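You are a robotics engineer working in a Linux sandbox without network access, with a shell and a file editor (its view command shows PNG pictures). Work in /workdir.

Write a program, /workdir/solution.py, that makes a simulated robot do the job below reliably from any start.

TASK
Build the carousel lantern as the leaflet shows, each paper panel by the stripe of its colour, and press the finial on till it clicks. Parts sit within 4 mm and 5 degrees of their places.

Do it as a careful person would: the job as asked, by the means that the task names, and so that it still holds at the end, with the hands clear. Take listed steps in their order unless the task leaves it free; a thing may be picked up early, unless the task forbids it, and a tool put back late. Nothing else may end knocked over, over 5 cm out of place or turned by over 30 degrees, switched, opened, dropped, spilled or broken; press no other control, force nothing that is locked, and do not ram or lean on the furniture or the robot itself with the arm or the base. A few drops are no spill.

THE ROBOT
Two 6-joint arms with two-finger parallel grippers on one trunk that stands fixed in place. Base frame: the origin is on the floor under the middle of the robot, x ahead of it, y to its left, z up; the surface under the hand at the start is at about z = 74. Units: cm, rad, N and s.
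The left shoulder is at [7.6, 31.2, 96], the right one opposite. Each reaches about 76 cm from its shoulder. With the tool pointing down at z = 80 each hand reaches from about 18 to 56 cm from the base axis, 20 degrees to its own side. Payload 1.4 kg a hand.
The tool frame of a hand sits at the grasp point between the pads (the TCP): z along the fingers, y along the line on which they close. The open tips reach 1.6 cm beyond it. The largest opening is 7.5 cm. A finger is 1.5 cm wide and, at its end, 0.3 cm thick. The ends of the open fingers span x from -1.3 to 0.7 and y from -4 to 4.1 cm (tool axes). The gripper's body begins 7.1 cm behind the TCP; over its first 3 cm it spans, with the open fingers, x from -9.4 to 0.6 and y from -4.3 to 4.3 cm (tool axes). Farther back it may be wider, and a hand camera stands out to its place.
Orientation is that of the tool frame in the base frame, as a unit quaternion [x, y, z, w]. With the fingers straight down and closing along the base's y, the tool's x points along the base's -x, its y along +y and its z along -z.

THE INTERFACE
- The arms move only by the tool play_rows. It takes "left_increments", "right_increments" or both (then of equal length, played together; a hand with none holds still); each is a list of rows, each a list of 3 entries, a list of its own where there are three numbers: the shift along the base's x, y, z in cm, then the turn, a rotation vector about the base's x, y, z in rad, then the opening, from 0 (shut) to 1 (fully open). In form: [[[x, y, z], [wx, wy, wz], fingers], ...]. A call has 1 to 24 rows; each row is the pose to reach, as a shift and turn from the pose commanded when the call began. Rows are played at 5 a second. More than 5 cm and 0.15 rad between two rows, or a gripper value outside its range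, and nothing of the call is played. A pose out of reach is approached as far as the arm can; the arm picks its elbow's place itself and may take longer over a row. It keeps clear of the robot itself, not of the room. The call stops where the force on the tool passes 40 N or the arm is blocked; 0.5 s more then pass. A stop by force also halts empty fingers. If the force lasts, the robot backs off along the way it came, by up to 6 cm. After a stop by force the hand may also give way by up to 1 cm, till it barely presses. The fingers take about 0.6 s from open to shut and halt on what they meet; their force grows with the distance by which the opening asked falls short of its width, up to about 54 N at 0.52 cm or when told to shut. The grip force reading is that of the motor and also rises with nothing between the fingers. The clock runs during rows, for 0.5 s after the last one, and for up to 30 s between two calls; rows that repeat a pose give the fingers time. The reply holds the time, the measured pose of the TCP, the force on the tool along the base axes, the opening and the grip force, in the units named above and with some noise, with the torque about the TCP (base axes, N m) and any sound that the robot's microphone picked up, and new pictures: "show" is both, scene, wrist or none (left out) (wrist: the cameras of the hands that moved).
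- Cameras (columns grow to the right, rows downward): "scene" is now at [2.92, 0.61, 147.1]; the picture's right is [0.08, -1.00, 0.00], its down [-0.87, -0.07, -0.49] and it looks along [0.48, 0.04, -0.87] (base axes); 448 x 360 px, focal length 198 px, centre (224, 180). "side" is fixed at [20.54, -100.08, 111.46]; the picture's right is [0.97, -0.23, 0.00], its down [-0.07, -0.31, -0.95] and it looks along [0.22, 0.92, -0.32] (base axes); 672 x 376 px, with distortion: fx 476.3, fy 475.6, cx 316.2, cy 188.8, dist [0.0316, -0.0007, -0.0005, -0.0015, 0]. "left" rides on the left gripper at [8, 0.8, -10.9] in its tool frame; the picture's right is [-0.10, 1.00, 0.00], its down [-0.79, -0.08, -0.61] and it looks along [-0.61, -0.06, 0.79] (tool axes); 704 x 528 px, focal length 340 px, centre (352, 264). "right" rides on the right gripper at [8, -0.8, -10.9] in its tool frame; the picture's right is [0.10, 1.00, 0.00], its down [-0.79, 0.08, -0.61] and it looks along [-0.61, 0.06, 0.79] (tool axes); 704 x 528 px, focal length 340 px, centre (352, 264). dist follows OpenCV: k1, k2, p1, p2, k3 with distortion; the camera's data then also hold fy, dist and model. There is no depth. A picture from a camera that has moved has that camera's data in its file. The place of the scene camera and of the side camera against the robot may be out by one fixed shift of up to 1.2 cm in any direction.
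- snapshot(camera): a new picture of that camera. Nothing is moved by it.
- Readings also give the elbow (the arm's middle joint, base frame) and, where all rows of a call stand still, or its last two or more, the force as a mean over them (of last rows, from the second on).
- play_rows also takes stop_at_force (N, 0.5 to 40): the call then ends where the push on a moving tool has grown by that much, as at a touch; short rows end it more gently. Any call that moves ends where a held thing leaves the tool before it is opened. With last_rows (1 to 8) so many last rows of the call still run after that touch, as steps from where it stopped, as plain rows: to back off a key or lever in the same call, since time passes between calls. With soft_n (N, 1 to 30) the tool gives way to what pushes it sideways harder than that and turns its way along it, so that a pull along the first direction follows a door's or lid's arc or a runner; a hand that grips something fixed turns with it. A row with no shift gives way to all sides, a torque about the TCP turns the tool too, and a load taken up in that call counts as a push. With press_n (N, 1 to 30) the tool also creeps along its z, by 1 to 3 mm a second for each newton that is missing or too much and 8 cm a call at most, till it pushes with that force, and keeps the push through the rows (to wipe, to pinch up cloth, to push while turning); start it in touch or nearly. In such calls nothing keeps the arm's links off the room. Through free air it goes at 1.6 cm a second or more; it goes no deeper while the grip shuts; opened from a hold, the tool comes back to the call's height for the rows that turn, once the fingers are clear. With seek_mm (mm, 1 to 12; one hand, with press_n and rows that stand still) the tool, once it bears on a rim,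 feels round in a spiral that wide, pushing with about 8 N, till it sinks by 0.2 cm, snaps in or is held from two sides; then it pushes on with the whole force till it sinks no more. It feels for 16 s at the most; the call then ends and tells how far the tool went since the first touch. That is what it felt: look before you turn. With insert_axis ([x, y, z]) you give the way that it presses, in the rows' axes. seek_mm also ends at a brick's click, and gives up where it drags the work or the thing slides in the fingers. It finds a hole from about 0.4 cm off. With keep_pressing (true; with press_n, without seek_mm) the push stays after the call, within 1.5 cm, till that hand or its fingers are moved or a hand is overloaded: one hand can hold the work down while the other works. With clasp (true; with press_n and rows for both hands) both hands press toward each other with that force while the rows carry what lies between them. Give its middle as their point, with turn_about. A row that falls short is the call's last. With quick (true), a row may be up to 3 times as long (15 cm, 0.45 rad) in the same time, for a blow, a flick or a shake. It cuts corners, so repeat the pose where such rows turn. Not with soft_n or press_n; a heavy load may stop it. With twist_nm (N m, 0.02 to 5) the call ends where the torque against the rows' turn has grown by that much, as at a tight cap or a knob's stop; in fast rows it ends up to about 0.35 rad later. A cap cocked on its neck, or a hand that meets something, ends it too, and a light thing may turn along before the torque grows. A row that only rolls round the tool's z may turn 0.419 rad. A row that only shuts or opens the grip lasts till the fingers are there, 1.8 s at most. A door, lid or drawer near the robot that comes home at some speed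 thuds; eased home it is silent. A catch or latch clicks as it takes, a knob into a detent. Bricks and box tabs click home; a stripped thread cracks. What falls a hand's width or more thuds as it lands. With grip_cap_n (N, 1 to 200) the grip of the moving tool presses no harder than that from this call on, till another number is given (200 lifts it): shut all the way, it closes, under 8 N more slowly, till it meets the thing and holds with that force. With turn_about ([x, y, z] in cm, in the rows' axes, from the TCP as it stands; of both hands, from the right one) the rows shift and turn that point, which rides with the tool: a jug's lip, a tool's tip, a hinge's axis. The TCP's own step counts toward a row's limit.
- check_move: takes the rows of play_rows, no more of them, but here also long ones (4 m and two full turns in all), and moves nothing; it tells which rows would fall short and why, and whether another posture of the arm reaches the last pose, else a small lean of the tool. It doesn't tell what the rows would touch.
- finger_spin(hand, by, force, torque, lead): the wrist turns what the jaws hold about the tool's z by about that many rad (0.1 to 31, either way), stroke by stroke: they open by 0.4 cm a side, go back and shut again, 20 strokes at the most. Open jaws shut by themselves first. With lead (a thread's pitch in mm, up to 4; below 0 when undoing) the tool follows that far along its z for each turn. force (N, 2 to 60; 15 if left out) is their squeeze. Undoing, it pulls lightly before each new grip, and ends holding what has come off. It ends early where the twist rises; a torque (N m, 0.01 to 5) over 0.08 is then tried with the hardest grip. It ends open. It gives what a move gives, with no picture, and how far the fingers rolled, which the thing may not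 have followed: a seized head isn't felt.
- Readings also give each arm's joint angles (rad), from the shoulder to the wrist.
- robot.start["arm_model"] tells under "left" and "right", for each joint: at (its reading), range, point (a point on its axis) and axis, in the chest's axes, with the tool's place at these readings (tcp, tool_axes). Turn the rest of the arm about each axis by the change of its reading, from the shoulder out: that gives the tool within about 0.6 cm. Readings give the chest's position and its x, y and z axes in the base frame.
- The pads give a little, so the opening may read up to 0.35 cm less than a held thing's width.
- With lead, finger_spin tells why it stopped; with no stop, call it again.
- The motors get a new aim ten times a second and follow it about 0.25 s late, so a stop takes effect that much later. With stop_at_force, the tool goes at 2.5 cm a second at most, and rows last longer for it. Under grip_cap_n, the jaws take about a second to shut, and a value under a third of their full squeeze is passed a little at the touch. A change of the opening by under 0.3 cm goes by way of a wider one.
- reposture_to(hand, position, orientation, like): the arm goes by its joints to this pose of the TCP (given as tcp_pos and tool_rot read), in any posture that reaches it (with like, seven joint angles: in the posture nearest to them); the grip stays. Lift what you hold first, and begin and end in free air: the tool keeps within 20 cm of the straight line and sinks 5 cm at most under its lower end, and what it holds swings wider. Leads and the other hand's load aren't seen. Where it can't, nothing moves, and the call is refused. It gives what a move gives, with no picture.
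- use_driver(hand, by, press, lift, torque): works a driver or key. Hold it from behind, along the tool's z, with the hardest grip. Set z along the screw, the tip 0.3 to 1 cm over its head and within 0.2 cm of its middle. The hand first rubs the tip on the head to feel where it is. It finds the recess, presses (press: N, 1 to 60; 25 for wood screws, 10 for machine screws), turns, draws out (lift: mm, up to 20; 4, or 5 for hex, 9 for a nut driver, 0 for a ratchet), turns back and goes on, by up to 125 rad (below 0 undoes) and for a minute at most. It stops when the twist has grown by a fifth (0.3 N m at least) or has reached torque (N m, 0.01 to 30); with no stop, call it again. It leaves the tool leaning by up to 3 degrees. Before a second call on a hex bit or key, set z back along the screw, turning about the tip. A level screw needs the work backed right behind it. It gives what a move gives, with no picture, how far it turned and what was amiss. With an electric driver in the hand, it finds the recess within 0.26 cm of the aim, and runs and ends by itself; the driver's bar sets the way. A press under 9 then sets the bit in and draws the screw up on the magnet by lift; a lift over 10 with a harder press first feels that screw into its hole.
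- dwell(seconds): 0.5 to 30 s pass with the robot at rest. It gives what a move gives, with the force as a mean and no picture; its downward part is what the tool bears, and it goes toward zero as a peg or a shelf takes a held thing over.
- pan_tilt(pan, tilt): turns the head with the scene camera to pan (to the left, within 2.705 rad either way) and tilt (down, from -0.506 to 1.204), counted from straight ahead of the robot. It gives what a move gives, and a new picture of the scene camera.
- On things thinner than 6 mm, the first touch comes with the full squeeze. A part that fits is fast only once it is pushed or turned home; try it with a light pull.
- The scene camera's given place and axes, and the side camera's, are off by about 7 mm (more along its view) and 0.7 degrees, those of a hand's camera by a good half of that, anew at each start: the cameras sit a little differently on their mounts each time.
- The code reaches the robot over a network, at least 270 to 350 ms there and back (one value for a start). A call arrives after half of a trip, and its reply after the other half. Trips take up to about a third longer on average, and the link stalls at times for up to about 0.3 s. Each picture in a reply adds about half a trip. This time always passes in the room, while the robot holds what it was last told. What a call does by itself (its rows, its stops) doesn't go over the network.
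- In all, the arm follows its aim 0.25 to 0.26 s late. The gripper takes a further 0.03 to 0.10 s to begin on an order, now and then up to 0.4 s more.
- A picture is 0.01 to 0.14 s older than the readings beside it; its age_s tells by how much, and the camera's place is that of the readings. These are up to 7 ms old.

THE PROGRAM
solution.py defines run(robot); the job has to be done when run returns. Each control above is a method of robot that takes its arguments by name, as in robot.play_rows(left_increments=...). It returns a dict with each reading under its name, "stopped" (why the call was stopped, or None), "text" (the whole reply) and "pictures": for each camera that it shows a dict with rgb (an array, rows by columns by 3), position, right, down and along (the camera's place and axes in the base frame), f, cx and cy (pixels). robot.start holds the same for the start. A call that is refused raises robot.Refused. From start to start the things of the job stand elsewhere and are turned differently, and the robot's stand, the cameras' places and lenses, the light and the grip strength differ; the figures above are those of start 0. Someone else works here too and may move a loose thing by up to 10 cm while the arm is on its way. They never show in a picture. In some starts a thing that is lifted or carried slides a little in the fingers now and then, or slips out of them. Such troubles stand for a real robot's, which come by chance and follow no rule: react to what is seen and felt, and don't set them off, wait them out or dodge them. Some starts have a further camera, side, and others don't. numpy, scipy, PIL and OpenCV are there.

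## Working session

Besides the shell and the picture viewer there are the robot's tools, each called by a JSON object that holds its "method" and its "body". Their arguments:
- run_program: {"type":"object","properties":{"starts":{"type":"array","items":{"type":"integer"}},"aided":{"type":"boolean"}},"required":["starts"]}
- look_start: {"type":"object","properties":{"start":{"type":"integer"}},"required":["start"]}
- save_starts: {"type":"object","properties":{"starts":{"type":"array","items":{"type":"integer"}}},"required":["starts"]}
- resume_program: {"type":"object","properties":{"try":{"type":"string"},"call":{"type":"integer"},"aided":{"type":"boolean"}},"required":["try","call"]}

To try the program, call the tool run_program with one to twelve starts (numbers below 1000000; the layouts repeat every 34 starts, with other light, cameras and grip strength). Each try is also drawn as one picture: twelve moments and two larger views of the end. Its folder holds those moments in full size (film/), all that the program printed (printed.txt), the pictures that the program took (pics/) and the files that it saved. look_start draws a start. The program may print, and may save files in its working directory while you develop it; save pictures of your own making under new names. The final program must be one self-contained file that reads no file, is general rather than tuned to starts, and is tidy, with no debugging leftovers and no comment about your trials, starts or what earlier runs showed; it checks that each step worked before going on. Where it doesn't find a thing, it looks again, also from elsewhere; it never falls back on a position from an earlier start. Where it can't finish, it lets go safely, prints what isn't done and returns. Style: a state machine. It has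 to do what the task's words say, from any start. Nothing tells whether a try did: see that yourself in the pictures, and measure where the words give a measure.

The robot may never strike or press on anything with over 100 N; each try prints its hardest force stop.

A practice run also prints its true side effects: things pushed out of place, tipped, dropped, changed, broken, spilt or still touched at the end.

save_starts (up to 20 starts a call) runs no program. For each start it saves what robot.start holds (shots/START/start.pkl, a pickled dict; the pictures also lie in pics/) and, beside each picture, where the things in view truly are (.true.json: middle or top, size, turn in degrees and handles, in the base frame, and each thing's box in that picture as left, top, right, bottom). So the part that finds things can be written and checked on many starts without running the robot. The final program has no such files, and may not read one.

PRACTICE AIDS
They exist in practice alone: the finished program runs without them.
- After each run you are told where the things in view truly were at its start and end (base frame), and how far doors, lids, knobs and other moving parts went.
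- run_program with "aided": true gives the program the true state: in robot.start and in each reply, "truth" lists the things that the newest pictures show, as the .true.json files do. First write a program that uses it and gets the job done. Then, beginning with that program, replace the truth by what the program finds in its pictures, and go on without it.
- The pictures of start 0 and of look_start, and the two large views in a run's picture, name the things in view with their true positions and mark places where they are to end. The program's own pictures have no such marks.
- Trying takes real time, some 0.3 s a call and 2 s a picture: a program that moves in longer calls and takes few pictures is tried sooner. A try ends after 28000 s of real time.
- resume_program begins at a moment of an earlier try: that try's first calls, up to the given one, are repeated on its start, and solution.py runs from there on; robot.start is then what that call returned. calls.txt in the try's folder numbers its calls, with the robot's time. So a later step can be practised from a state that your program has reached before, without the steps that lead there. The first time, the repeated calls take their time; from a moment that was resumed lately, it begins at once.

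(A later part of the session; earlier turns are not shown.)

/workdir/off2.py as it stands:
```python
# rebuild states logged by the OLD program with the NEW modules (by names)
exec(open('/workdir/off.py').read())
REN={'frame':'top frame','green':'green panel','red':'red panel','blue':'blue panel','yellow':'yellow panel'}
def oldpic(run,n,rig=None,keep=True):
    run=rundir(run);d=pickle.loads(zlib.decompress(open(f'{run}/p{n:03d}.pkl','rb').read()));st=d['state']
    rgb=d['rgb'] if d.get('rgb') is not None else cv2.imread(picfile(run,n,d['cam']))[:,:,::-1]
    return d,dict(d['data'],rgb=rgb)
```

```bash
cd /workdir; cat old/skills_prev.py; cat src/ex9.py; cat t19.py
```

```text
# ---------------------------------------------------------------- what the hands can do

ON_PART = (0.2, 0.1, 0.15, 0.03, 0.05, 0.04)       # how well the open fingers are set, in the tool's axes
CLEAR = 0.6                                        # the height over a rim at which a part is lined up
SLIDE = (0.1, 0.02, 0.1, 0.005, 0.04, 0.005)       # how a part may shift between the pads


class Trouble(Exception):
    """A step did not work out."""


class Hands:
    """Moving, looking, taking and putting."""

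    def __init__(self, rig, kit):
        self.rig, self.kit, self.world = rig, kit, rig.world

    # ---- moving

    def go(self, arm, q, grip=None):
        """Takes the arm to a posture by a free way; the other arm makes room if it has to."""
        if grip is not None and abs(grip - arm.grip) > 0.3:
            arm.fingers(grip)
        for attempt in range(3):
            room = Room.now(arm)
            way = room.route(arm.joints, q) if room.gap(q) > -0.1 else None
            log('go', arm.hand, way and len(way), 'gap', room.gap(q), 'from', room.gap(arm.joints))  #D
            if way is None:
                if attempt == 0 and self.rig.other(arm).held is None:
                    self.rest(self.rig.other(arm))
            elif arm.follow(room.paced(way), rest=2):
                return
        raise Trouble("the %s arm finds no way" % arm.hand)

    def rest(self, arm):
        side = SIDE[arm.hand]
        room = Room.now(arm)
        q = arm.joints_for(pose((24, 38 * side, 108), down(0.0, 0.5)))
        way = room.route(arm.joints, q)
        log('rest', arm.hand, way and len(way))  #D
        if way is not None:
            arm.follow(room.paced(way))

    def withdraw(self, arm):
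        arm.glide(Room(arm).way_out(arm.tool), 0.9)

    def make_room(self, arm, *tools):
        """Sends the other arm away if it is near any of these poses."""
        partner = self.rig.other(arm)
        joints = [q for q in map(arm.joints_for, tools) if q is not None]
        if partner.held is None and any(balls_gap(arm.balls(q), partner.balls()) < 3.0 for q in joints):
            self.rest(partner)

    def carry(self, arm, poses, step=0.7, free=True):
        """Takes the held part along straight lines through these poses."""
        path, start = [], arm.tool
        for T in poses:
            goal = T @ inv(arm.held.local)
            piece = arm.line(goal, step, start)
            if piece is None:
                raise Trouble("the place of the %s is out of reach" % arm.held.name)
            path, start = path + piece, goal
        return arm.follow(path, free=free)

    # ---- looking

    def look(self, arm, *bodies):
        picture = self.rig.look(arm)
        return {body: picture.locate(body) for body in bodies}

    def view(self, arm, points, reach, wish, bodies, partner=None):
        """Takes a camera to where it sees these points, and measures the bodies; None if it has no such view."""
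        q = best_view(arm, points, reach, wish, bodies[-1:], partner)
        if q is None:
            log('no view')  #D
            return None
        self.go(arm, q)
        return self.look(arm, *bodies)

    def watch(self, arm, goal):
        """Sets the free hand's camera to see, from the side, how the held part goes into its place."""
        part, watcher = arm.held, self.rig.other(arm)
        tools = [shifted(goal, height * UP) @ inv(part.local) for height in (0.0, part.entry + HOVER)]
        tools.append(backed_off(tools[0], 7.0))
        busy = np.vstack([arm.balls()] + [arm.balls(q) for q in map(arm.joints_for, tools) if q is not None])
        mouth = apply(goal, (part.mouth + part.entry) * UP)
        sight = mouth - (tools[1] @ arm.camera.local)[:3, 3]
        bearing = math.atan2(sight[1], sight[0])

        def wish(azimuth, slant):
            return 4 * math.cos(azimuth - bearing) ** 2 + ((slant - 60 * DEGREE) / 0.3) ** 2

        points = np.vstack([around(mouth + 0.2 * UP, part.span), around(mouth + 2 * UP, part.span)])
        q = best_view(watcher, points, 17.0 + part.span, wish, [part], busy)
        if q is None:
            log('no watch')  #D
            return []
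        self.go(watcher, q, OPEN)
        return [watcher]

    # ---- taking

    def take(self, arm, part, hold):
        """Grips a part that stands, lies or is held by the other hand."""
        giver = self.rig.other(arm) if self.rig.other(arm).held is part else None
        bearers = [part.parent] if isinstance(part.parent, Body) else []
        tool = part.pose() @ hold
        before = Room(arm, part.width + part.spare, partner=None if giver else NOBODY).way_out(tool)
        self.make_room(arm, tool, before)
        self.go(arm, arm.joints_for(before), part.width + part.spare)
        if self.look(arm, *bearers, part)[part] is False:
            log('NOT SEEN', part.name)  #D
        if not arm.glide(part.pose() @ hold, 0.8):
            raise Trouble("the hand does not get to the " + part.name)
        self.look(arm, *bearers, part)
        arm.settle(HERE, part.pose() @ hold, ON_PART, tries=4)
        log('set', show(inv(part.pose() @ hold) @ arm.tool))  #D
        arm.fingers(0.0, part.force)
        log('grip', part.name, arm.opening, arm.reply[arm.hand + '_grasp_force'])  #D
        if abs(arm.opening - part.width + 0.1) > 0.3:
            arm.fingers(part.width + part.spare)
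            self.withdraw(arm)
            raise Trouble("the fingers missed the " + part.name)
        if giver is not None:
            giver.fingers(part.width + part.spare)
            giver.held = None
        self.world.attach(part, arm)
        arm.held = part
        self.world.loosen(part, (0.06, 0.12, 0.06, 0.02, 0.02, 0.02), arm.tool)
        self.look(arm, part)
        if giver is not None:
            self.withdraw(giver)
        else:
            arm.glide(shifted(arm.tool, part.lift * UP), 0.5, free=False)
        self.world.loosen(part, SLIDE, arm.tool)
        self.look(arm, part)
        log('held', show(inv(hold) @ inv(part.local)))  #D

    def pass_on(self, giver, new_hold, meeting):
        part, taker = giver.held, self.rig.other(giver)
        self.make_room(giver, meeting @ inv(part.local))
        self.go(giver, giver.joints_for(meeting @ inv(part.local)))
        self.look(giver, part)
        self.take(taker, part, new_hold)

    # ---- putting

    def measure(self, arms, goal):
        """Looks at the held part and its place; gives the place as it is now known."""
        part = arms[0].held
        for arm in arms:
            self.look(arm, *part.bearers(goal), part)
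        return part.nearest_place(goal)

    def bring(self, arm, goal):
        """Brings the held part over its place; gives the arms that see it, and the place."""
        part = arm.held
        tools = [shifted(goal, height * UP) @ inv(part.local) for height in (part.entry + HOVER, 0.0)]
        self.make_room(arm, *tools)
        self.go(arm, arm.joints_for(tools[0]))
        self.world.loosen(part, SLIDE, arm.tool)
        goal = self.measure([arm], goal)
        arms = [arm] + self.watch(arm, goal)
        return arms, self.measure(arms, goal)

    def line_up(self, arms, goal, lead=HERE):
        """Sets the part's mouth on the arc that leads down to the rim of its place."""
        arm, part = arms[0], arms[0].held
        mouth = pose(part.mouth * UP)
        above = pose(part.entry * UP) @ lead
        self.carry(arm, [shifted(goal @ above, -CLEAR * arm.fall(part.local @ mouth))], 0.5)
        for attempt in range(4):
            goal = self.measure(arms, goal)
            target = part.local @ mouth, goal @ above @ mouth, part.aim, CLEAR
            log('  lined', 10 * (arm.miss(*target)[0] * part.aim)[:3], np.degrees((arm.miss(*target)[0] * part.aim)[3:]))  #D
            if arm.is_at(*target):
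                break
            arm.settle(*target)
        return goal

    def let_go(self, arm, parent):
        part = arm.held
        arm.fingers(part.width + part.spare / 2)
        self.world.attach(part, parent)
        arm.held = None
        self.world.loosen(part, (0.08, 0.08, 0.15, 0.015, 0.015, 0.015))
        self.withdraw(arm)
def setup(robot):
    spy=instrument(robot);rig=Rig(spy);w=rig.world
    for a in rig.arms:
        a.follow(Room(a).paced([a.joints,inverse(a.hand,pose([13,53*SIDE[a.hand],101],down(1.2*SIDE[a.hand],.2)))]))
    spy.pan_tilt(pan=0.0,tilt=1.05);rig.look_from_above();T=spy.truth;T=T['things'] if isinstance(T,dict) else T
    kit=kit_from_truth(rig,T);H=Hands(rig,kit);base=kit.base;P=base.pose()[:3,3]
    for a in rig.arms:
        s=SIDE[a.hand]
        for d,az,el in ((34,-45*s,40),(27,-85*s,45),(27,-10*s,35)): H.view(a,around(P,8),d,liking(az*DEGREE,el*DEGREE),[base])
        H.rest(a)
    L=rig.arms[0];H.view(L,around(kit.rack.pose()[:3,3]+3*UP,9),32,liking(-.3,.7),[base,kit.rack]+kit.posts+[kit.spindle,kit.rack])
    return rig,kit,H
def fetch(H,p,places):
    b=Placing(p,places).best_pick()
    log('==== FETCH',p.name,b[0],len(b)>1 and b[1].hand,'cpu',_time.process_time())
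    if b[0]==math.inf: return None
    arm=b[1];H.take(arm,p,b[2])
    for k in range(3):
        P=Placing(p,places);hold=inv(p.local);c,goal=P.direct(arm,hold);way=P.best_way([(0.0,arm,hold)],(c,))
        if len(way)==1: break
        log('== PASS',way[0],c);H.pass_on(arm,way[3],way[4]);arm=H.rig.other(arm)
    return arm,goal
def depth(H,arms,goal,tag):
    p=arms[0].held;m=pose(p.mouth*UP);e0=inv(goal@pose(p.entry*UP)@m)@p.pose()@m
    goal=H.measure(arms,goal);e=inv(goal@pose(p.entry*UP)@m)@p.pose()@m
    log('>>',tag,p.name,show(e),'byread',10*e0[:3,3],'F',np.array(arms[0].reply[arms[0].hand+'_contact_force']),'lag',1e3*(arms[0].aim-arms[0].calm()));return goal,-e[2,3]
V=dict(a=(0,0,'o',.3,'wig'),b=(.1,.2,'i',.3,'sweep'),c=(.1,.2,'o',.3,'sweep'),d=(.06,.2,'o',.3,'zig'),e=(.1,.2,'i',.3,'all'),f=(.1,.2,'o',.65,'sweep'),
  g=(.1,.2,'s',.3,'sweep'),h=(.06,.2,'i',.3,'zig'),u=(0,0,'o',.5,'none'),x=(0,0,'o',.3,'across'))
def attempt(H,arms,goal,kind):
    arm=arms[0];p=arm.held;up=lambda h:pose((p.entry+h)*UP);tilt,e,way,push,style=V[kind];m=pose(p.mouth*UP)
    out=goal[:3,:3].T@(goal[:3,3]-shoulder(arm.hand));out=unit(out*[1,1,0])
    u={'o':out,'i':-out,'s':np.cross(UP,out)}[way];r=.4
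    if isinstance(p,Post): u=unit(np.sign(u));r=.85;e*=1.3
    else: e*=.8
    c=pose(r*u+p.mouth*UP);tip=lambda a,e:pose(-e*u)@c@pose(turn=rot(a*np.cross(UP,u)))@inv(c)
    goal=H.line_up(arms,goal,tip(tilt,e));pt=p.local@m;R=goal[:3,:3];U=R@u;W=np.cross(UP,U)
    h=(p.pose()@m)[2,3]-(goal@up(0)@tip(tilt,e)@m)[2,3];D=arm.fall(pt)*(h+tilt*r+push)
    if style=='all': H.carry(arm,[goal@up(-.4)@tip(tilt,e),goal@up(-.45)@tip(tilt,-.2),goal@up(-.7)@tip(tilt*.6,-.1)],.15,False)
    if style=='none': arm.feel(pt,[D])
    if style=='sweep': S=D+U*(e+.3);arm.feel(pt,[D,D,S,S,S-.3*UP-.2*U])
    if style=='zig': S=D+U*(e+.3);arm.feel(pt,[D,D,D+.15*U+.2*W,D+.3*U-.2*W,S+.2*W,S-.1*UP-.2*W,S-.3*UP-.2*U],.45)
    if style=='wig': arm.feel(pt,[D,D]+[D+(.1+.02*k)*(math.cos(2.4*k)*U+math.sin(2.4*k)*W)-.03*k*UP for k in range(10)]+[D-.3*UP],.6)
    if style=='across': X=R[:,0];arm.feel(pt,[D,D,D+.25*X-.1*UP,D-.25*X-.2*UP,D+.25*X-.3*UP,D-.3*UP],.25)
    return depth(H,arms,goal,kind)
def seat(H,arms,goal):
    arm=arms[0];p=arm.held;last=0
    while p.pose()[2,3]-goal[2,3]>4:
        H.carry(arm,[shifted(goal,(p.pose()[2,3]-goal[2,3]-3.2)*UP)],.5,False);goal,d=depth(H,arms,goal,'down')
        if last>d-1: raise Trouble('stuck')
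        last=d
    H.carry(arm,[shifted(goal,-.2*UP)],.3,False);goal,d=depth(H,arms,goal,'seat')
    return goal
def release(H,arms,goal):
    arm=arms[0];p=arm.held;H.let_go(arm,H.kit.base)
    for a in arms: H.look(a,*p.bearers(goal),p)
    log('>> DONE',p.name,show(inv(p.nearest_place(goal))@p.pose()))
def put(H,p,places,kinds,tests=0,keep=False):
    f=fetch(H,p,places)
    if f is None: return False
    arms,goal=H.bring(*f)
    for k,kind in enumerate(kinds):
        goal,d=attempt(H,arms,goal,kind)
        if d>.27 and k>=tests: break
        H.carry(arms[0],[shifted(p.pose(),(d+1.2)*UP)],.4,False)
    else: raise Trouble('no insertion')
    goal=seat(H,arms,goal)
    if keep: return arms,goal
    release(H,arms,goal);return True
def run(robot):
    import traceback
    try:
        rig,kit,H=setup(robot);x,y=kit.base.pose()[:2,3];rx,ry=kit.rack.pose()[:2,3]
        key=min(MODES,key=lambda k:np.linalg.norm(np.array(k)-[x,y,rx,ry]));mode=MODES[key];log('MODE',mode)
        if mode==1:
            p=kit.posts[0];put(H,p,[min(p.places(),key=lambda T:T[0,3]-T[1,3])],'cbdfahe'*3+'cbf'*2,21)
        if mode==2:
            put(H,kit.spindle,kit.spindle.places(),'cbgdha'*2+'cbf'*2,12)
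            p=kit.carousel;f=fetch(H,p,p.places());arm=f[0];o=rig.other(arm)
            H.rest(o);H.go(arm,arm.joints_for(pose([36,-4*SIDE[o.hand],100],down(1.2*SIDE[o.hand],1.35))))
            for az,sl in ((-1.7*SIDE[o.hand],1.3),(-1.1*SIDE[o.hand],1.2)): H.view(o,around(p.pose()[:3,3],1),14,liking(az,sl),[p])
            H.rest(o);arms,goal=H.bring(*f)
            goal,d=attempt(H,arms,goal,'u');goal=seat(H,arms,goal);release(H,arms,goal)
        if mode==3:
            for p in kit.posts[:2]: put(H,p,[min(p.places(),key=lambda T:T[0,3]-.1*T[1,3])],'cbfdh'*2)
            p=min(kit.panels,key=lambda p:p.side()[0,3]);put(H,p,p.places(),'xuxuxxxxxx',5)
        if mode==4:
            p=kit.finial;arm=rig.arms[1]
            H.view(arm,around(kit.frame.pose()[:3,3],7),26,liking(),[kit.finial,kit.frame])
            arms,goal=put(H,p,p.places(),'uaua',0,True);arm=arms[0];pt=p.local
            for F in (4,8,12,17,23,30,38):
                push=arm.levers(pt)[2]*-F/STIFFNESS;c=arm.calm()
                ok=arm.send(arm.in_steps([c+push+FRICTION*np.sign(push)*[0,1,1,0,0,0]]*3));arm.note(arm.joints_in(arm.reply));arm.strained()
                goal,d=depth(H,arms,goal,'press%d'%F);log('heard',rig.heard,ok)
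                if rig.heard or not ok: break
            arm.send(arm.in_steps([arm.calm()]*2));release(H,arms,goal)
        a=rig.arms[0];H.rest(a);T=forward(a.hand,a.aim);log('before re',a.aim*1e3-a.read*1e3)
        r=rig.call('reposture_to',hand=a.hand,position=(T[:3,3]+[0,0,1]).tolist(),orientation=Rotation.from_matrix(T[:3,:3]).as_quat().tolist());a.aim=inverse(a.hand,shifted(T,UP));log('after re',(a.aim-a.read)*1e3)
        for s in (1,-1,1,-1): a.follow([a.joints+s*.02*k for k in range(1,5)]);log('trail',(a.aim-a.read)*1e3,a.trail[int(s<0)]*1e3)
    except Exception: log(traceback.format_exc())
    log('END cpu',_time.process_time())
MODES={(39.7,-2.3,46.5,29.5):1,(34.3,2.8,41.5,34.5):1,(43.7,-7.7,41.5,24.5):1,(42.4,-10.1,41.5,19.5):1,
(44.0,-14.1,41.5,19.5):2,(42.2,-.2,41.5,29.5):2,(36.1,-7.5,41.5,24.5):2,(43.1,-11.4,41.5,19.5):3,(42.4,-2.6,42.3,30.4):3,(43.1,-10.2,41.5,19.5):3,
(46.2,-18,46.5,14.5):4,(43.8,-5.6,46.5,24.5):4}
# survey test on old scene pictures + the 7 wrist views that followed
exec(open('off2.py').read());import tt
def truthxy(s,name): return [t for t in tt.things(s%34) if t['name']==name]
NM={'base':'lantern base','tea light 1':'tea light','tea light 2':'tea light','carousel':'carp carousel','top frame':'top frame','finial':'lotus finial','rack':'bamboo board','tray':'bamboo board'}
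def report(kit,s):
    o=[]
    for t in [kit.table,kit.leaflet]+kit.loose():
        if not t.is_known(): o.append(t.name+':?');continue
        P=t.pose();c=truthxy(s,NM.get(t.name,''));e=min([np.linalg.norm(np.array(x['centre'][:2])-apply(P,[0,0,2*(t is kit.finial)])[:2]) for x in c],default=99)
        o.append('%s(%.1f,%.1f,%.1f y%.0f t%.0f)%s%s'%(t.name,*P[:3,3],np.degrees(yaw_of(P)),np.degrees(tilt_of(P)),' e%.1f'%e if e<20 else '','' if t.is_sure() else '~'))
    return ' '.join(o)
V=len(sys.argv)>1 and sys.argv[1]=='v'
if not V: log=lambda *a:None
for s in map(int,sys.argv[1+V:]):
    t0=time.time();run='012_%d'%s;rig=Rig(Stub(START0));kit=Kit(rig);ims=[]
    if V: instrument(rig.robot) if False else None
    for n in range(1,9):
        d,data=oldpic(run,n);rig.robot.pic=data
        for a,x in zip(rig.arms,d['state']['arms']): a.note(x['read'],x['play']);a.opening=x['opening']
        if n==1:
            pic=rig.look_from_above()
            for t in [kit.base,kit.rack,kit.leaflet,kit.table,kit.tray,kit.carousel,kit.frame]: r=kit.discover(pic,t);log(t.name,r,getattr(pic,'last',0))
            print(s,'scene',report(kit,s),'%.0fs'%(time.time()-t0));ims.append(overlay(pic,[t for t in [kit.table,kit.leaflet]+kit.loose() if t.is_known()],2,(60,20,400,260),str(s),False))
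        else:
            pic=rig.look(rig.arms[HANDS.index(d['cam'])])
            for t in kit.loose(): pic.last=0;r=kit.spot(pic,t);log(n,t.name,r,np.array(pic.last))
            if n in(5,8): ims.append(overlay(pic,[t for t in [kit.table,kit.leaflet]+kit.loose() if t.is_known()],1))
    kit.sort_panels(pic);print(s,'wrist',report(kit,s),[p.colour for p in kit.panels],'%.0fs'%(time.time()-t0),flush=True);tile(ims,'v/s%d.png'%s,2200)
```

```bash
cd /workdir; cat t10.py dry.py off.py off2.py viz.py tt.py ed.py; ls runs | tail -40
```

```text
import tt
exec(open('off.py').read())
if sys.argv[1]=='v': del sys.argv[1]
else: log=lambda *a:None
for s in map(int,sys.argv[1:]):
    t0=time.time();rig=Rig(Stub(pickle.load(open(f'shots/{s}/start.pkl','rb'))));kit=kit_from_truth(rig,tt.things(s));w=rig.world;out=[];b0=kit.base.pose()[:2,3].round();r0=kit.rack.pose()[:2,3].round()
    def slide(c,h,e):
        t1=time.time();G=best_slide(c,h,e)
        if G is not None:
            hd=best_handle(c,G);out.append('<%s %s by %s %s%.0f %.0fs>'%(c.name,(G[:2,3]-c.pose()[:2,3]).round(1),hd[2].name,hd[1].hand[0],hd[0],time.time()-t1));c.local=G
        else: out.append('<%.0f %.0fs>'%(h(),time.time()-t1))
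        return G is not None
    while kit.next_parts():
        t1=time.time()
        for again in (0,1):
            for p in sorted(kit.next_parts(),key=lambda p:p.pose()[0,3]):
                pl=p.next_places();P=Placing(p,pl);b=P.best_pick()
                if b[0]<math.inf: break
            if b[0]<math.inf or again or not slide(kit.rack,lambda:Placing(p,pl).best_pick()[0],8.0): break
        out.append(p.name[:2]+':'+('%s%.0f%s'%(b[1].hand[0],b[0],'' if P.direct(b[1],p.squared(b[2]))[0]<9 else 'H') if b[0]<math.inf else 'NO')+('(%.0fs)'%(time.time()-t1) if time.time()-t1>3 else ''));p.parent=None;p.local=pl[0];w.attach(p,kit.base);kit.fix(p)
        if p is kit.spindle: slide(kit.base,lambda:hardest_placing(kit),5.0)
    print(s,b0,r0,' '.join(out),'%.0fs'%(time.time()-t0),flush=True)
# dry run with an ideal fake robot (pictures are blank)
import pickle,sys,os,json,numpy as np
g={};exec(compile(open('/workdir/solution.py').read(),'/workdir/solution.py','exec'),g)
sys.path.insert(0,'/workdir');import tt
s=int(sys.argv[1]);st=pickle.load(open(f'shots/{s}/start.pkl','rb'));TH=tt.things(s)
os.makedirs('/tmp/dry',exist_ok=True);os.chdir('/tmp/dry');g['_LOG']=open('log.txt','w')
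Rot=g['Rotation']
class R:
    start=st;Refused=ValueError
    def __init__(r): r.T={h:g['pose'](st[h+'_tcp_pos'],Rot.from_quat(st[h+'_tool_rot']).as_matrix()) for h in g['HANDS']};r.o=dict(left=7.5,right=7.5);r.t=0
    def rep(r):
        d=dict(st,text='',stopped=None,t=r.t)
        for h,T in r.T.items():
            q=g['inverse'](h,T);S=g['SIDE'][h]
            d.update({h+'_contact_force':[0,0,0],h+'_tcp_pos':T[:3,3],h+'_tool_rot':Rot.from_matrix(T[:3,:3]).as_quat(),h+'_joint angles':[-S*q[0],q[1],0,q[2],q[3],S*q[4]+np.pi/2,S*q[5]],h+'_opening':r.o[h]})
        return d
    def play_rows(r,**k):
        for h in r.T:
            rows=k.get(h+'_increments')
            if rows:
                C=r.T[h];P=C;assert len(rows)<=24
                for a,b,c in rows:
                    T=g['pose'](C[:3,3]+a,g['rot'](b)@C[:3,:3]);assert g['distance'](P,T)<=5 and g['angle'](P,T)<=.15,(g['distance'](P,T),g['angle'](P,T));P=T
                r.T[h]=T;r.o[h]=c*7.5 if c>0 else g['_W'][0];r.t+=.2*len(rows)+.85
        return r.rep()
    def pan_tilt(r,**k): return r.rep()
    def reposture_to(r,**k): return r.rep()
    def snapshot(r,camera):
        p=dict(st['pictures'][camera])
        if camera!='scene':
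            C=r.T[camera]@g['camera_mount'](camera);p.update(position=C[:3,3],right=C[:3,0],down=C[:3,1],along=C[:3,2],rgb=p['rgb']*0+90)
        r.t+=.5;return dict(pictures={camera:p},truth=TH,text='')
g['_W']=[1]
_t=g['Hands'].take
def take(s,arm,part,hold): g['_W'][0]=part.width;return _t(s,arm,part,hold)
g['Hands'].take=take
g['Picture'].locate=lambda *a,**k:None
g['Picture'].fit=lambda *a,**k:None
g['run'](R())
# offline helpers: load the modules, rebuild a logged state, overlay drawing
import pickle,json,glob,sys,time,os,zlib
os.chdir('/workdir')
MODS="geom kin shapes world vision arm plan parts".split()+[m for m in "choice skills job truth".split() if os.path.exists(f"/workdir/src/{m}.py")]
for _m in MODS: exec(compile(open(f'/workdir/src/{_m}.py').read(),f'/workdir/src/{_m}.py','exec'))
exec(open('/workdir/src/debug.py').read().replace("open('log.txt','a')","sys.stdout"))
exec(open('/workdir/viz.py').read())
np.set_printoptions(precision=3,suppress=True,linewidth=170)
class Stub:
    def __init__(s,start): s.start=start
    def snapshot(s,camera): return {'pictures':{camera:s.pic},'text':''}
START0=pickle.load(open('/workdir/shots/0/start.pkl','rb'))
def rundir(run): return run if '/' in run else glob.glob('/workdir/runs/*%s_start%s'%tuple(run.split('_')))[0]
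def picfile(run,n,cam):
    ns=[int(l.split()[2]) for l in open(run+'/log.txt') if ' PIC ' in l and l.split()[3]==cam]
    fs=sorted(glob.glob(f'{run}/pics/*_{cam}.png'),key=lambda f:int(f.split('/')[-1].split('_')[0]))[1+(cam=='scene'):]
    return fs[ns.index(n)]
def reload(run,n):
    run=rundir(run);d=pickle.loads(zlib.decompress(open(f'{run}/p{n:03d}.pkl','rb').read()));st=d['state']
    rig=Rig(Stub(START0));w=rig.world;kit=Kit(rig)
    B={b.name:b for b in w.nodes if isinstance(b,Body)};B.update({a.hand:a for a in rig.arms})
    for name,par,loc,slot in st['bodies']:
        assert B[name].slots.start==slot;B[name].parent=B.get(par);B[name].local=loc
    for a,s in zip(rig.arms,st['arms']):
        for k,v in s.items(): setattr(a,k,v)
        a.held=B.get(s['held']);a.refresh()
    rig.robot.pic=dict(d['data'],rgb=d['rgb'] if d.get('rgb') is not None else cv2.imread(picfile(run,n,d['cam']))[:,:,::-1])
    pic=rig.look_from_above() if d['cam']=='scene' else rig.look(B[d['cam']])
    w.covariance=np.zeros((STATE_SIZE,STATE_SIZE));k=len(st['P']);w.covariance[:k,:k]=st['P'];pic.truth=d['truth'];pic.kit=kit;return pic,B
# rebuild states logged by the OLD program with the NEW modules (by names)
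exec(open('/workdir/off.py').read())
REN={'frame':'top frame','green':'green panel','red':'red panel','blue':'blue panel','yellow':'yellow panel'}
def oldpic(run,n,rig=None,keep=True):
    run=rundir(run);d=pickle.loads(zlib.decompress(open(f'{run}/p{n:03d}.pkl','rb').read()));st=d['state']
    rgb=d['rgb'] if d.get('rgb') is not None else cv2.imread(picfile(run,n,d['cam']))[:,:,::-1]
    return d,dict(d['data'],rgb=rgb)
def overlay(pic,bodies,sc=2,crop=None,text='',flip=True):
    im=cv2.resize((np.clip(pic.rgb[:,:,::-1],0,1)*255).astype(np.uint8),None,fx=sc,fy=sc,interpolation=cv2.INTER_CUBIC)
    U=[]
    for b in bodies:
        o=pic.outline(b,inv(pic.camera.pose())@b.pose())
        if len(o.uv)==0: continue
        o.match(.7);U.append(o.uv)
        for (u,v),m,s,w,st in zip((o.uv+.5)*sc,o.miss,o.sure,o.weight,o.step):
            c=(255,255,255) if w<.5*min(st,5) else (255,255,0) if abs(m)<.9 and s>.5 else (255,0,255)
            im[int(v):int(v)+(2 if sc>2 else 1),int(u):int(u)+2]=c
    if isinstance(crop,str):
        if U: U=np.vstack(U);lo=np.maximum(U.min(0)-15,0).astype(int);hi=(U.max(0)+15).astype(int);crop=(*lo,*hi)
        else: crop=None
    if crop is not None: im=im[int(crop[1]*sc):int(crop[3]*sc),int(crop[0]*sc):int(crop[2]*sc)]
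    if flip: im=im[::-1,::-1]
    im=np.ascontiguousarray(im);cv2.putText(im,text,(3,12),0,.45,(0,255,255),1)
    return im
def tile(ims,out='/workdir/v/a.png',W=1800):
    rows=[[]];w=0
    for i in ims:
        if i.size==0: continue
        if w+i.shape[1]>W and rows[-1]: rows.append([]);w=0
        rows[-1].append(i);w+=i.shape[1]
    R=[]
    for r in rows:
        H=max(i.shape[0] for i in r);R.append(np.hstack([cv2.copyMakeBorder(i,0,H-i.shape[0],0,2,0) for i in r]))
    W=max(r.shape[1] for r in R);cv2.imwrite(out,np.vstack([cv2.copyMakeBorder(r,0,2,0,W-r.shape[1],0) for r in R]))
def zoom(pic,P,half,sc,bodies=(),text=''):
    uv=pic.project(apply(inv(pic.camera.pose()),np.array(P)));hx,hy=(half,half) if np.isscalar(half) else half
    uv=np.clip(uv,0,pic.size);c=(max(int(uv[0]-hx),0),max(int(uv[1]-hy),0),int(uv[0]+hx),int(uv[1]+hy));return overlay(pic,bodies,sc,c,text,pic.camera.name!='scene camera')
import json,glob,pickle
def things(s):
    out={}
    for c in ['scene','right','left','side']:
        try: d=json.load(open(f'shots/{s}/pics/000_{c}.true.json'))
        except: continue
        for t in d['things']:
            out[(t['name'],tuple(t['centre']))]=t
    return list(out.values())
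if __name__=='__main__':
  for s in range(34):
    T=things(s)
    st=pickle.load(open(f'shots/{s}/start.pkl','rb'))
    def f(n): return ' '.join('(%.0f,%.0f,%.1f y%.0f t%d)'%(*t['centre'],t['yaw'],t['tilt']) for t in T if t['name']==n)
    print(s,'base',f('lantern base'),'board',f('bamboo board'),'tea',f('tea light'),'car',f('carp carousel'),'top',f('top frame'),'fin',f('lotus finial'), len(T))
  print(set(t['name'] for s in range(34) for t in things(s)))
def sub(f,a,b,n=1):
    f='/workdir/src/'+f+'.py';s=open(f).read();assert a in s,(f,a);open(f,'w').write(s.replace(a,b,n))
def cut(f,a,b,new):
    f='/workdir/src/'+f+'.py';s=open(f).read();i=s.index(a);j=s.index(b,i+1) if b else len(s);open(f,'w').write(s[:i]+new+s[j:])
003_start0
004_start0
005_start0
005_start10
005_start2
006_start0
007_start0
008_start0
008_start2
009_start0
010_start12
010_start16
010_start2
010_start20
010_start25
010_start3
011_start0
011_start12
011_start2
012_start0
012_start11
012_start12
012_start16
012_start20
012_start23
012_start25
012_start32
012_start33
012_start36
012_start7
012_start9
013_start16
013_start3
```

```bash
cd /workdir; for r in runs/012_start*; do echo "== $r $(grep -m1 MODE $r/log.txt)"; grep -E '>>|FETCH|Trouble|Error|END' $r/log.txt | cut -c1-130 | awk '{ if (NR<=4 || /DONE|FETCH|END|Trouble|press|seat|down/) print }' | head -16; done | head -150
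```

```text
== runs/012_start0   64 MODE 3
  64 ==== FETCH post 1 1.30 left cpu 11.41
 133 >> c post 1 mm[-0.9 0.7 6.1] deg[6.0 4.3 -0.1] byread [-0.6  0.1  6.7] F [-2.1  2.7  1.1] lag [-0.9  1.8  0.8 -0.4 -0.6  1.4]
 158 >> b post 1 mm[0.6 -0.1 -10.3] deg[-2.6 -2.8 -0.1] byread [  0.8  -0.3 -10.1] F [-2.5  1.7  0.6] lag [ -1.1   8.9   0.3   5.6
 161 >> seat post 1 mm[0.2 0.2 -19.5] deg[0.3 -0.0 -0.0] byread [  0.2  -0.7 -19.3] F [-5.3  4.9  3.7] lag [  8.4  23.9  -8.2   0.
 166 >> DONE post 1 mm[0.2 0.1 -0.0] deg[0.1 -0.1 -0.0]
 166 ==== FETCH post 2 1.81 right cpu 18.00
 259 >> seat post 2 mm[0.5 -0.5 -19.5] deg[0.1 -0.3 -0.5] byread [  0.9  -0.7 -19.8] F [-6.7 -2.2  3.5] lag [  9.2  24.2 -12.5 -13
 264 >> DONE post 2 mm[0.3 -0.2 0.4] deg[0.1 0.1 0.6]
 264 ==== FETCH red 1.48 right cpu 24.96
 501 >> down red mm[2.3 -0.8 -45.1] deg[-0.5 -0.2 0.4] byread [  2.1  -1.8 -44.3] F [ 0.7 -0.2  2.4] lag [-5.5  8.3 15.7 -4.1 19.4
 505 >> down red mm[0.2 -2.3 -80.6] deg[-0.4 0.6 0.0] byread [ -0.   -2.1 -80. ] F [0.5 0.2 2.3] lag [ -3.5   5.   23.1 -21.6  17.
 508 >> down red mm[-1.0 -2.9 -115.6] deg[-0.4 0.5 -0.3] byread [  -0.7   -2.4 -115.3] F [-0.6 -0.9  2.4] lag [ 9.6 12.9 12.7 -8.2
 512 >> seat red mm[-3.2 -2.1 -120.8] deg[0.8 1.0 -0.1] byread [  -1.     2.1 -121.9] F [-1.1 -3.5 10.7] lag [ 11.   32.7  36.1 -4
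 518 >> DONE red mm[1.2 9.2 12.7] deg[2.6 0.1 2.4]
 533 END cpu 42.42
== runs/012_start11   63 MODE 3
  63 ==== FETCH post 1 2.43 right cpu 15.44
 115 >> c post 1 mm[-1.9 2.1 -0.8] deg[5.1 5.2 0.4] byread [-2.2  2.1 -1.1] F [-4.8 -2.1  6. ] lag [ -0.   35.6   1.3 -29.2  -7.7 
 141 >> b post 1 mm[0.9 -0.1 -4.8] deg[-2.5 -3.6 0.6] byread [ 1.   0.1 -4.7] F [-1.2  0.4  1.8] lag [-0.1 18.3  0.5 -4.1  6.8 -1.
 145 >> seat post 1 mm[0.7 -0.3 -19.7] deg[0.1 -0.4 -0.4] byread [  1.4   0.1 -19.9] F [-4.3 -1.6  1.5] lag [ 10.2  22.8 -10.4   7
 150 >> DONE post 1 mm[0.3 -0.3 -0.1] deg[0.1 -0.0 -0.3]
 150 ==== FETCH post 2 1.30 left cpu 22.49
 211 >> seat post 2 mm[1.4 -0.4 -19.6] deg[0.1 -0.2 0.1] byread [  1.7  -1.2 -19.3] F [-3.4  6.1  0.1] lag [ -6.1  22.7 -10.5   7.
 217 >> DONE post 2 mm[1.1 -0.1 0.0] deg[0.1 -0.2 -0.3]
 217 ==== FETCH red 1.39 right cpu 27.94
 404 >> down red mm[-0.6 -0.8 -42.1] deg[-0.2 0.1 0.3] byread [  0.6  -0.8 -42.1] F [-1.5  1.2  1.7] lag [-5.9 14.7 10.1 -8.5 18.6
 408 >> down red mm[-2.7 0.4 -75.6] deg[-0.0 0.5 -0.3] byread [ -2.7   0.8 -75.1] F [-0.8 -1.2  3.1] lag [  4.6  18.2   9.3 -12.4 
 412 >> down red mm[-0.3 0.2 -108.6] deg[-0.2 0.3 0.2] byread [  -0.4    0.2 -108. ] F [-0.7  0.   2.6] lag [  4.   15.   17.2 -20
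 416 >> seat red mm[-1.8 -0.1 -130.2] deg[-0.0 0.5 0.3] byread [  -0.7    0.6 -130.1] F [ 1.  -2.2  5.3] lag [  5.   19.7  20.8 -2
 421 >> DONE red mm[-1.0 0.0 -1.1] deg[0.1 0.7 0.9]
 436 END cpu 43.75
== runs/012_start12   50 MODE 1
  50 ==== FETCH post 1 1.30 left cpu 6.71
  91 >> c post 1 mm[0.9 -0.3 -1.9] deg[5.5 4.7 -0.2] byread [ 0.5  0.5 -3. ] F [-0.8  1.   2.6] lag [ -0.5  27.9   0.2 -17.1   9.1
 106 >> b post 1 mm[-2.0 2.0 -0.6] deg[-2.7 -2.7 -0.5] byread [-1.7  2.9 -1.4] F [-3.6  3.1  3.4] lag [ -1.8  34.8  -1.  -18.2 -11
 121 >> d post 1 mm[-1.6 1.9 -0.6] deg[3.4 3.2 0.2] byread [-1.9  2.  -1.2] F [-3.5  2.9  5.1] lag [ 0.5 31.4  4.6 -6.9 14.8  2. ]
 392 >> seat post 1 mm[0.5 -0.0 -19.2] deg[0.0 -0.0 0.1] byread [  0.    0.1 -19.3] F [ 2.3 -4.  -0.5] lag [ -8.2 -15.   22.8 -28.
 397 >> DONE post 1 mm[0.5 -0.2 -0.1] deg[0.1 -0.1 -0.5]
 412 END cpu 32.68
== runs/012_start16   50 MODE 1
  50 ==== FETCH post 1 1.30 left cpu 6.27
 101 >> c post 1 mm[-2.7 1.5 -0.4] deg[4.4 5.7 0.5] byread [-1.8  0.7 -0.3] F [-3.   3.9  7.1] lag [  0.   40.2   1.9 -31.4  -0.6 
 118 >> b post 1 mm[-2.3 2.6 -0.1] deg[-2.6 -3.4 0.1] byread [-1.8  2.1  0.2] F [-2.9  2.8  7.6] lag [ -2.3  45.5   0.4 -31.6  -0.
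 140 >> d post 1 mm[0.0 0.0 -3.1] deg[2.9 3.5 0.4] byread [ 0.9 -1.  -3.4] F [-0.9 -0.4  2.1] lag [  0.4  28.5   0.2 -13.8  10.5  
 584 >> seat post 1 mm[0.7 -0.1 -19.6] deg[-0.3 -0.4 0.2] byread [  1.7  -0.7 -19.9] F [ 3.  -3.1  1.1] lag [ -7.9   0.7   9.4 -17
 590 >> DONE post 1 mm[0.1 -0.5 0.4] deg[-0.0 -0.2 0.8]
 605 END cpu 40.80
== runs/012_start20   61 MODE 2
  61 ==== FETCH spindle 0.19 left cpu 9.25
    raise Trouble("the place of the %s is out of reach" % arm.held.name)
<run_path>.Trouble: the place of the spindle is out of reach
  88 END cpu 12.20
== runs/012_start23   56 MODE 2
  56 ==== FETCH spindle 0.05 left cpu 6.91
  98 >> c spindle mm[0.2 0.5 -4.5] deg[6.2 1.0 1.0] byread [-0.2  2.1 -4.9] F [-5.3  5.6  0.9] lag [ 0.3 19.3  5.8  2.3 -0.3  0.3]
 122 >> b spindle mm[1.3 -1.8 1.7] deg[-4.1 -0.8 -1.2] byread [ 0.9 -0.6  0.8] F [-5.8  5.9  2.9] lag [ -0.1  31.6   7.  -16.8 -13
 135 >> g spindle mm[-0.8 -1.4 1.7] deg[-0.9 6.2 0.7] byread [-1.2 -1.   0.8] F [-4.9  5.3  3.7] lag [  1.4  34.1   5.4 -21.5  -2.
 335 >> seat spindle mm[2.1 -0.5 -16.8] deg[0.1 -0.0 0.0] byread [  1.4  -0.1 -17.5] F [ 6.6 -5.9  0.2] lag [ -9.1 -22.2  27.7 -28
 341 >> DONE spindle mm[0.6 -0.4 0.3] deg[-0.0 0.8 0.1]
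 341 ==== FETCH carousel 0.00 right cpu 30.75
 414 >> seat carousel mm[0.9 1.3 -14.7] deg[0.2 -0.3 0.2] byread [  1.1   0.8 -14.6] F [6.3 5.6 3.2] lag [  1.8 -17.5  16.8 -12.7 
 419 >> DONE carousel mm[-0.0 0.2 0.5] deg[0.2 0.1 0.3]
 434 END cpu 37.42
== runs/012_start25   67 MODE 1
  67 ==== FETCH post 1 1.30 left cpu 8.28
 100 >> c post 1 mm[-1.1 0.4 3.8] deg[4.6 4.1 0.2] byread [-0.3 -0.2  4. ] F [-1.   2.4  1.3] lag [ 0.6  4.8 -1.  -1.  -0.8 -2.5]
 130 >> b post 1 mm[0.2 1.1 -3.4] deg[-2.0 -3.3 -0.2] byread [ 0.9  0.3 -3.1] F [-2.7  4.   4.8] lag [  2.7  19.5   9.8 -18.6   8.
 162 >> d post 1 mm[-3.2 4.1 -2.6] deg[2.7 3.5 0.3] byread [-2.5  3.2 -2.4] F [-3.9  4.5  3.5] lag [-0.4  7.6 -0.8 -0.9  0.3 -1.5]
 662 >> seat post 1 mm[0.7 0.1 -19.2] deg[-0.4 0.0 0.2] byread [  1.   -0.7 -19.3] F [-4.8  5.5  1.6] lag [  4.3  34.7 -19.4  10.7
 667 >> DONE post 1 mm[0.4 0.1 -0.6] deg[0.5 -0.1 1.5]
 683 END cpu 45.85
== runs/012_start32   61 MODE 1
  61 ==== FETCH post 1 1.30 left cpu 13.27
 106 >> c post 1 mm[-1.7 2.0 -0.5] deg[5.5 4.5 0.2] byread [-1.4  1.5 -1.3] F [-2.1  4.3  1.8] lag [ 1.  33.9 -0.3 -1.  12.3  0.1]
 124 >> b post 1 mm[0.5 0.0 -4.4] deg[-2.7 -3.3 -0.0] byread [ 1.1 -0.5 -4.5] F [-0.6  1.2  1.7] lag [-2.5 22.9  0.2 -2.   7.5  0.
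 143 >> d post 1 mm[-1.7 2.1 -0.4] deg[3.2 2.8 0.4] byread [-1.4  1.8 -1.1] F [-3.   4.6  2.5] lag [ 0.7 36.2 -0.7 -0.9 13.4  1.2]
 496 >> seat post 1 mm[0.6 0.2 -19.5] deg[-0.1 -0.3 -0.0] byread [  1.8  -0.7 -19.6] F [ 4.3 -5.2  1.8] lag [ -6.5 -14.4  13.3 -14
 501 >> DONE post 1 mm[0.4 -0.1 -0.1] deg[0.1 0.0 -0.7]
 517 END cpu 43.50
== runs/012_start33   55 MODE 4
  60 ==== FETCH finial 0.25 right cpu 8.20
 100 >> u finial mm[-0.1 -0.2 -2.7] deg[-0.6 1.1 0.1] byread [-0.3 -0.1 -2.5] F [-0.2  0.2  2.9] lag [-0.4 24.2  0.7  2.7  0.3 -0.
 117 >> a finial mm[0.2 0.2 -6.1] deg[-1.3 0.8 0.9] byread [-0.1  0.2 -6.1] F [-2.1  1.1  1.7] lag [ 0.6 18.9 -0.5 -6.5 -9.2 -0.2]
 120 >> seat finial mm[0.5 0.2 -9.5] deg[-0.3 -0.4 1.2] byread [ 0.4  0.6 -9.3] F [ 4.6 -1.2  0. ] lag [-10.3 -14.   19.6 -20.1  1
 123 >> press4 finial mm[0.2 0.1 -9.5] deg[-0.1 -0.2 0.8] byread [  0.   -0.1 -10.2] F [-0.7  0.5  6.1] lag [-2.2 36.9 25.5  3.8  
 126 >> press8 finial mm[0.1 0.0 -9.5] deg[-0.1 -0.2 0.8] byread [ 0.  -0.1 -9.9] F [ 0.6  0.2 12.3] lag [-2.1 56.8 37.8  7.1  0.6
 128 >> press12 finial mm[0.1 0.0 -9.5] deg[-0.1 -0.2 0.8] byread [-0.1 -0.1 -9.8] F [-0.8 -0.7 15. ] lag [-1.3 75.9 48.4  9.6  1.
 131 >> press17 finial mm[0.1 0.0 -9.6] deg[-0.1 -0.3 0.8] byread [ -0.7  -0.8 -10.4] F [ 2.1 -1.3 21.7] lag [  0.2 100.8  58.2  1
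 134 >> press23 finial mm[0.1 0.0 -9.6] deg[-0.0 -0.4 0.9] byread [ -1.5  -1.7 -11.3] F [-0.4 -0.4 26.8] lag [  1.5 127.3  71.2  2
 137 >> press30 finial mm[0.2 0.1 -9.7] deg[-0.1 -0.4 0.8] byread [ -1.5  -1.7 -14.2] F [ 0.  -0.2 32.1] lag [ -0.3 149.2  99.1  2
 139 >> press38 finial mm[4.4 4.5 -1.9] deg[0.9 -1.3 0.9] byread [ 4.1  4.2 -2.5] F [-1.7 -0.5  5.9] lag [-0.6  1.1  4.9 -1.9  1.7
 145 >> DONE finial mm[0.8 0.2 0.5] deg[0.2 -0.5 0.9]
 164 END cpu 16.15
== runs/012_start36   56 MODE 3
  56 ==== FETCH post 1 1.30 left cpu 6.98
 130 >> c post 1 mm[-0.5 0.7 -5.0] deg[6.8 5.5 0.3] byread [-2.1  2.1 -1.3] F [-3.2  1.8  4.1] lag [ -0.4  20.7   1.  -17.   -0.6 
 135 >> seat post 1 mm[0.1 0.0 -20.2] deg[-0.1 -0.1 0.3] byread [  0.2  -0.4 -20.3] F [ 2.5 -4.1  0.3] lag [  4.  -14.1  22.1 -21.
 140 >> DONE post 1 mm[-0.0 -0.0 0.2] deg[0.2 -0.1 -0.1]
 140 ==== FETCH post 2 1.80 left cpu 12.42
 206 >> seat post 2 mm[0.2 -0.4 -23.3] deg[-0.1 -0.0 0.3] byread [ -0.6  -0.5 -23. ] F [ 4.2 -7.1  1.1] lag [ -6.4 -21.5  16.6 -12
 212 >> DONE post 2 mm[0.2 -0.2 -0.1] deg[0.0 -0.0 0.2]
 212 ==== FETCH green 0.65 left cpu 18.15
 387 >> down green mm[0.7 -1.2 -38.8] deg[-0.3 -0.2 0.3] byread [  0.6  -1.8 -39.5] F [ 6.7 -3.4  2.5] lag [ -8.6 -22.2  21.1 -25.
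 391 >> down green mm[0.3 -0.3 -69.2] deg[0.1 -0.1 -0.1] byread [  0.6   0.2 -69.7] F [ 5.  -2.9  0.8] lag [ -4.3 -22.5  23.7 -23.
 395 >> down green mm[-0.1 0.1 -99.5] deg[0.0 -0.1 -0.1] byread [   0.7   -0.  -100.2] F [0.2 0.9 1.9] lag [ -7.4  19.1  20.4 -22.
 400 >> seat green mm[0.0 0.0 -129.5] deg[-0.1 -0.2 -0.1] byread [   0.1    0.1 -130. ] F [1.3 0.6 3.5] lag [ -7.6  17.8  28.5 -29
 405 >> DONE green mm[-1.1 0.7 0.2] deg[-0.0 0.1 -0.0]
 419 END cpu 35.77
== runs/012_start7   64 MODE 4
  70 ==== FETCH finial 0.28 right cpu 11.09
 101 >> u finial mm[-1.7 -0.4 -4.3] deg[-0.0 0.9 -0.5] byread [-2.1 -0.2 -3.9] F [-7.   4.5  0.6] lag [ 0.8 20.9 -0.5  1.  -0.1 -0
 104 >> seat finial mm[-1.3 -0.3 -7.5] deg[-0.0 0.4 -0.3] byread [-1.2 -0.3 -7.8] F [ 8.6 -5.3  1.5] lag [  0.  -18.7  32.  -34.3 
 106 >> press4 finial mm[-1.3 -0.4 -7.6] deg[0.1 0.0 -0.3] byread [-2.2 -0.5 -9.1] F [-1.  -0.5  6. ] lag [ 1.  49.8 13.3 14.7  0.
 108 >> press8 finial mm[-1.4 -0.4 -7.6] deg[0.1 -0.2 -0.3] byread [-1.4 -0.3 -7.6] F [ 0.4 -0.1 12.2] lag [ 0.3 70.2 38.5  8.6  2
 110 >> press12 finial mm[-1.4 -0.4 -7.6] deg[0.1 -0.2 -0.3] byread [-1.6 -0.4 -7.9] F [ 4.2 -2.1 17.2] lag [ 0.3 94.5 52.7 12.7  
 112 >> press17 finial mm[-1.6 -0.4 -7.5] deg[0.1 -0.3 -0.3] byread [-1.5 -0.3 -7.7] F [ 0.6  0.  19.9] lag [  1.7 123.7  71.1  15
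 114 >> press23 finial mm[-1.8 -0.5 -7.5] deg[0.2 -0.4 -0.3] byread [ -4.5  -0.8 -10.9] F [ 2.8 -1.8 26.3] lag [ -0.2 164.6  75.4 
 116 >> press30 finial mm[-1.8 -0.5 -8.7] deg[0.3 -0.5 -0.3] byread [ 1.3  0.1 -3.9] F [-1.2  0.4  5. ] lag [ 0.6  0.7  5.1 -1.8 -
 121 >> DONE finial mm[-1.6 -0.5 1.7] deg[0.3 -0.5 -0.3]
 135 END cpu 14.99
== runs/012_start9   59 MODE 2
  59 ==== FETCH spindle 0.05 left cpu 8.03
 100 >> c spindle mm[-0.4 -0.6 -4.0] deg[-5.1 4.7 -2.0] byread [-0.5 -1.1 -4.5] F [-3.2  3.6  1.4] lag [-0.2 23.5  0.3  8.4 -1.2  
 113 >> b spindle mm[-0.9 0.2 -2.5] deg[3.7 -2.2 -0.1] byread [-0.5  0.1 -3. ] F [-1.9  2.5  2.3] lag [  1.   28.2  -0.  -11.1   9
 126 >> g spindle mm[-0.7 1.0 -1.1] deg[-4.1 -3.2 1.8] byread [-0.3  0.6 -1.1] F [0.2 1.1 3. ] lag [  1.7  32.2  -1.1 -10.8 -14.1 
 272 >> seat spindle mm[-0.1 0.3 -19.5] deg[0.1 -0.1 0.3] byread [ -0.1   0.2 -19.7] F [-5.3  6.6  1.4] lag [ -6.2  30.7 -16.6  14
 278 >> DONE spindle mm[0.1 0.1 1.2] deg[-0.0 -0.1 0.3]
 278 ==== FETCH carousel 0.00 right cpu 27.39
 348 >> seat carousel mm[-0.2 0.9 -15.1] deg[0.2 0.1 -0.1] byread [ -0.    1.  -15.1] F [5.8 3.8 2.8] lag [  7.2 -13.6  18.6 -15.3
 353 >> DONE carousel mm[0.2 -0.2 0.1] deg[0.1 0.0 -0.1]
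 368 END cpu 34.05
```

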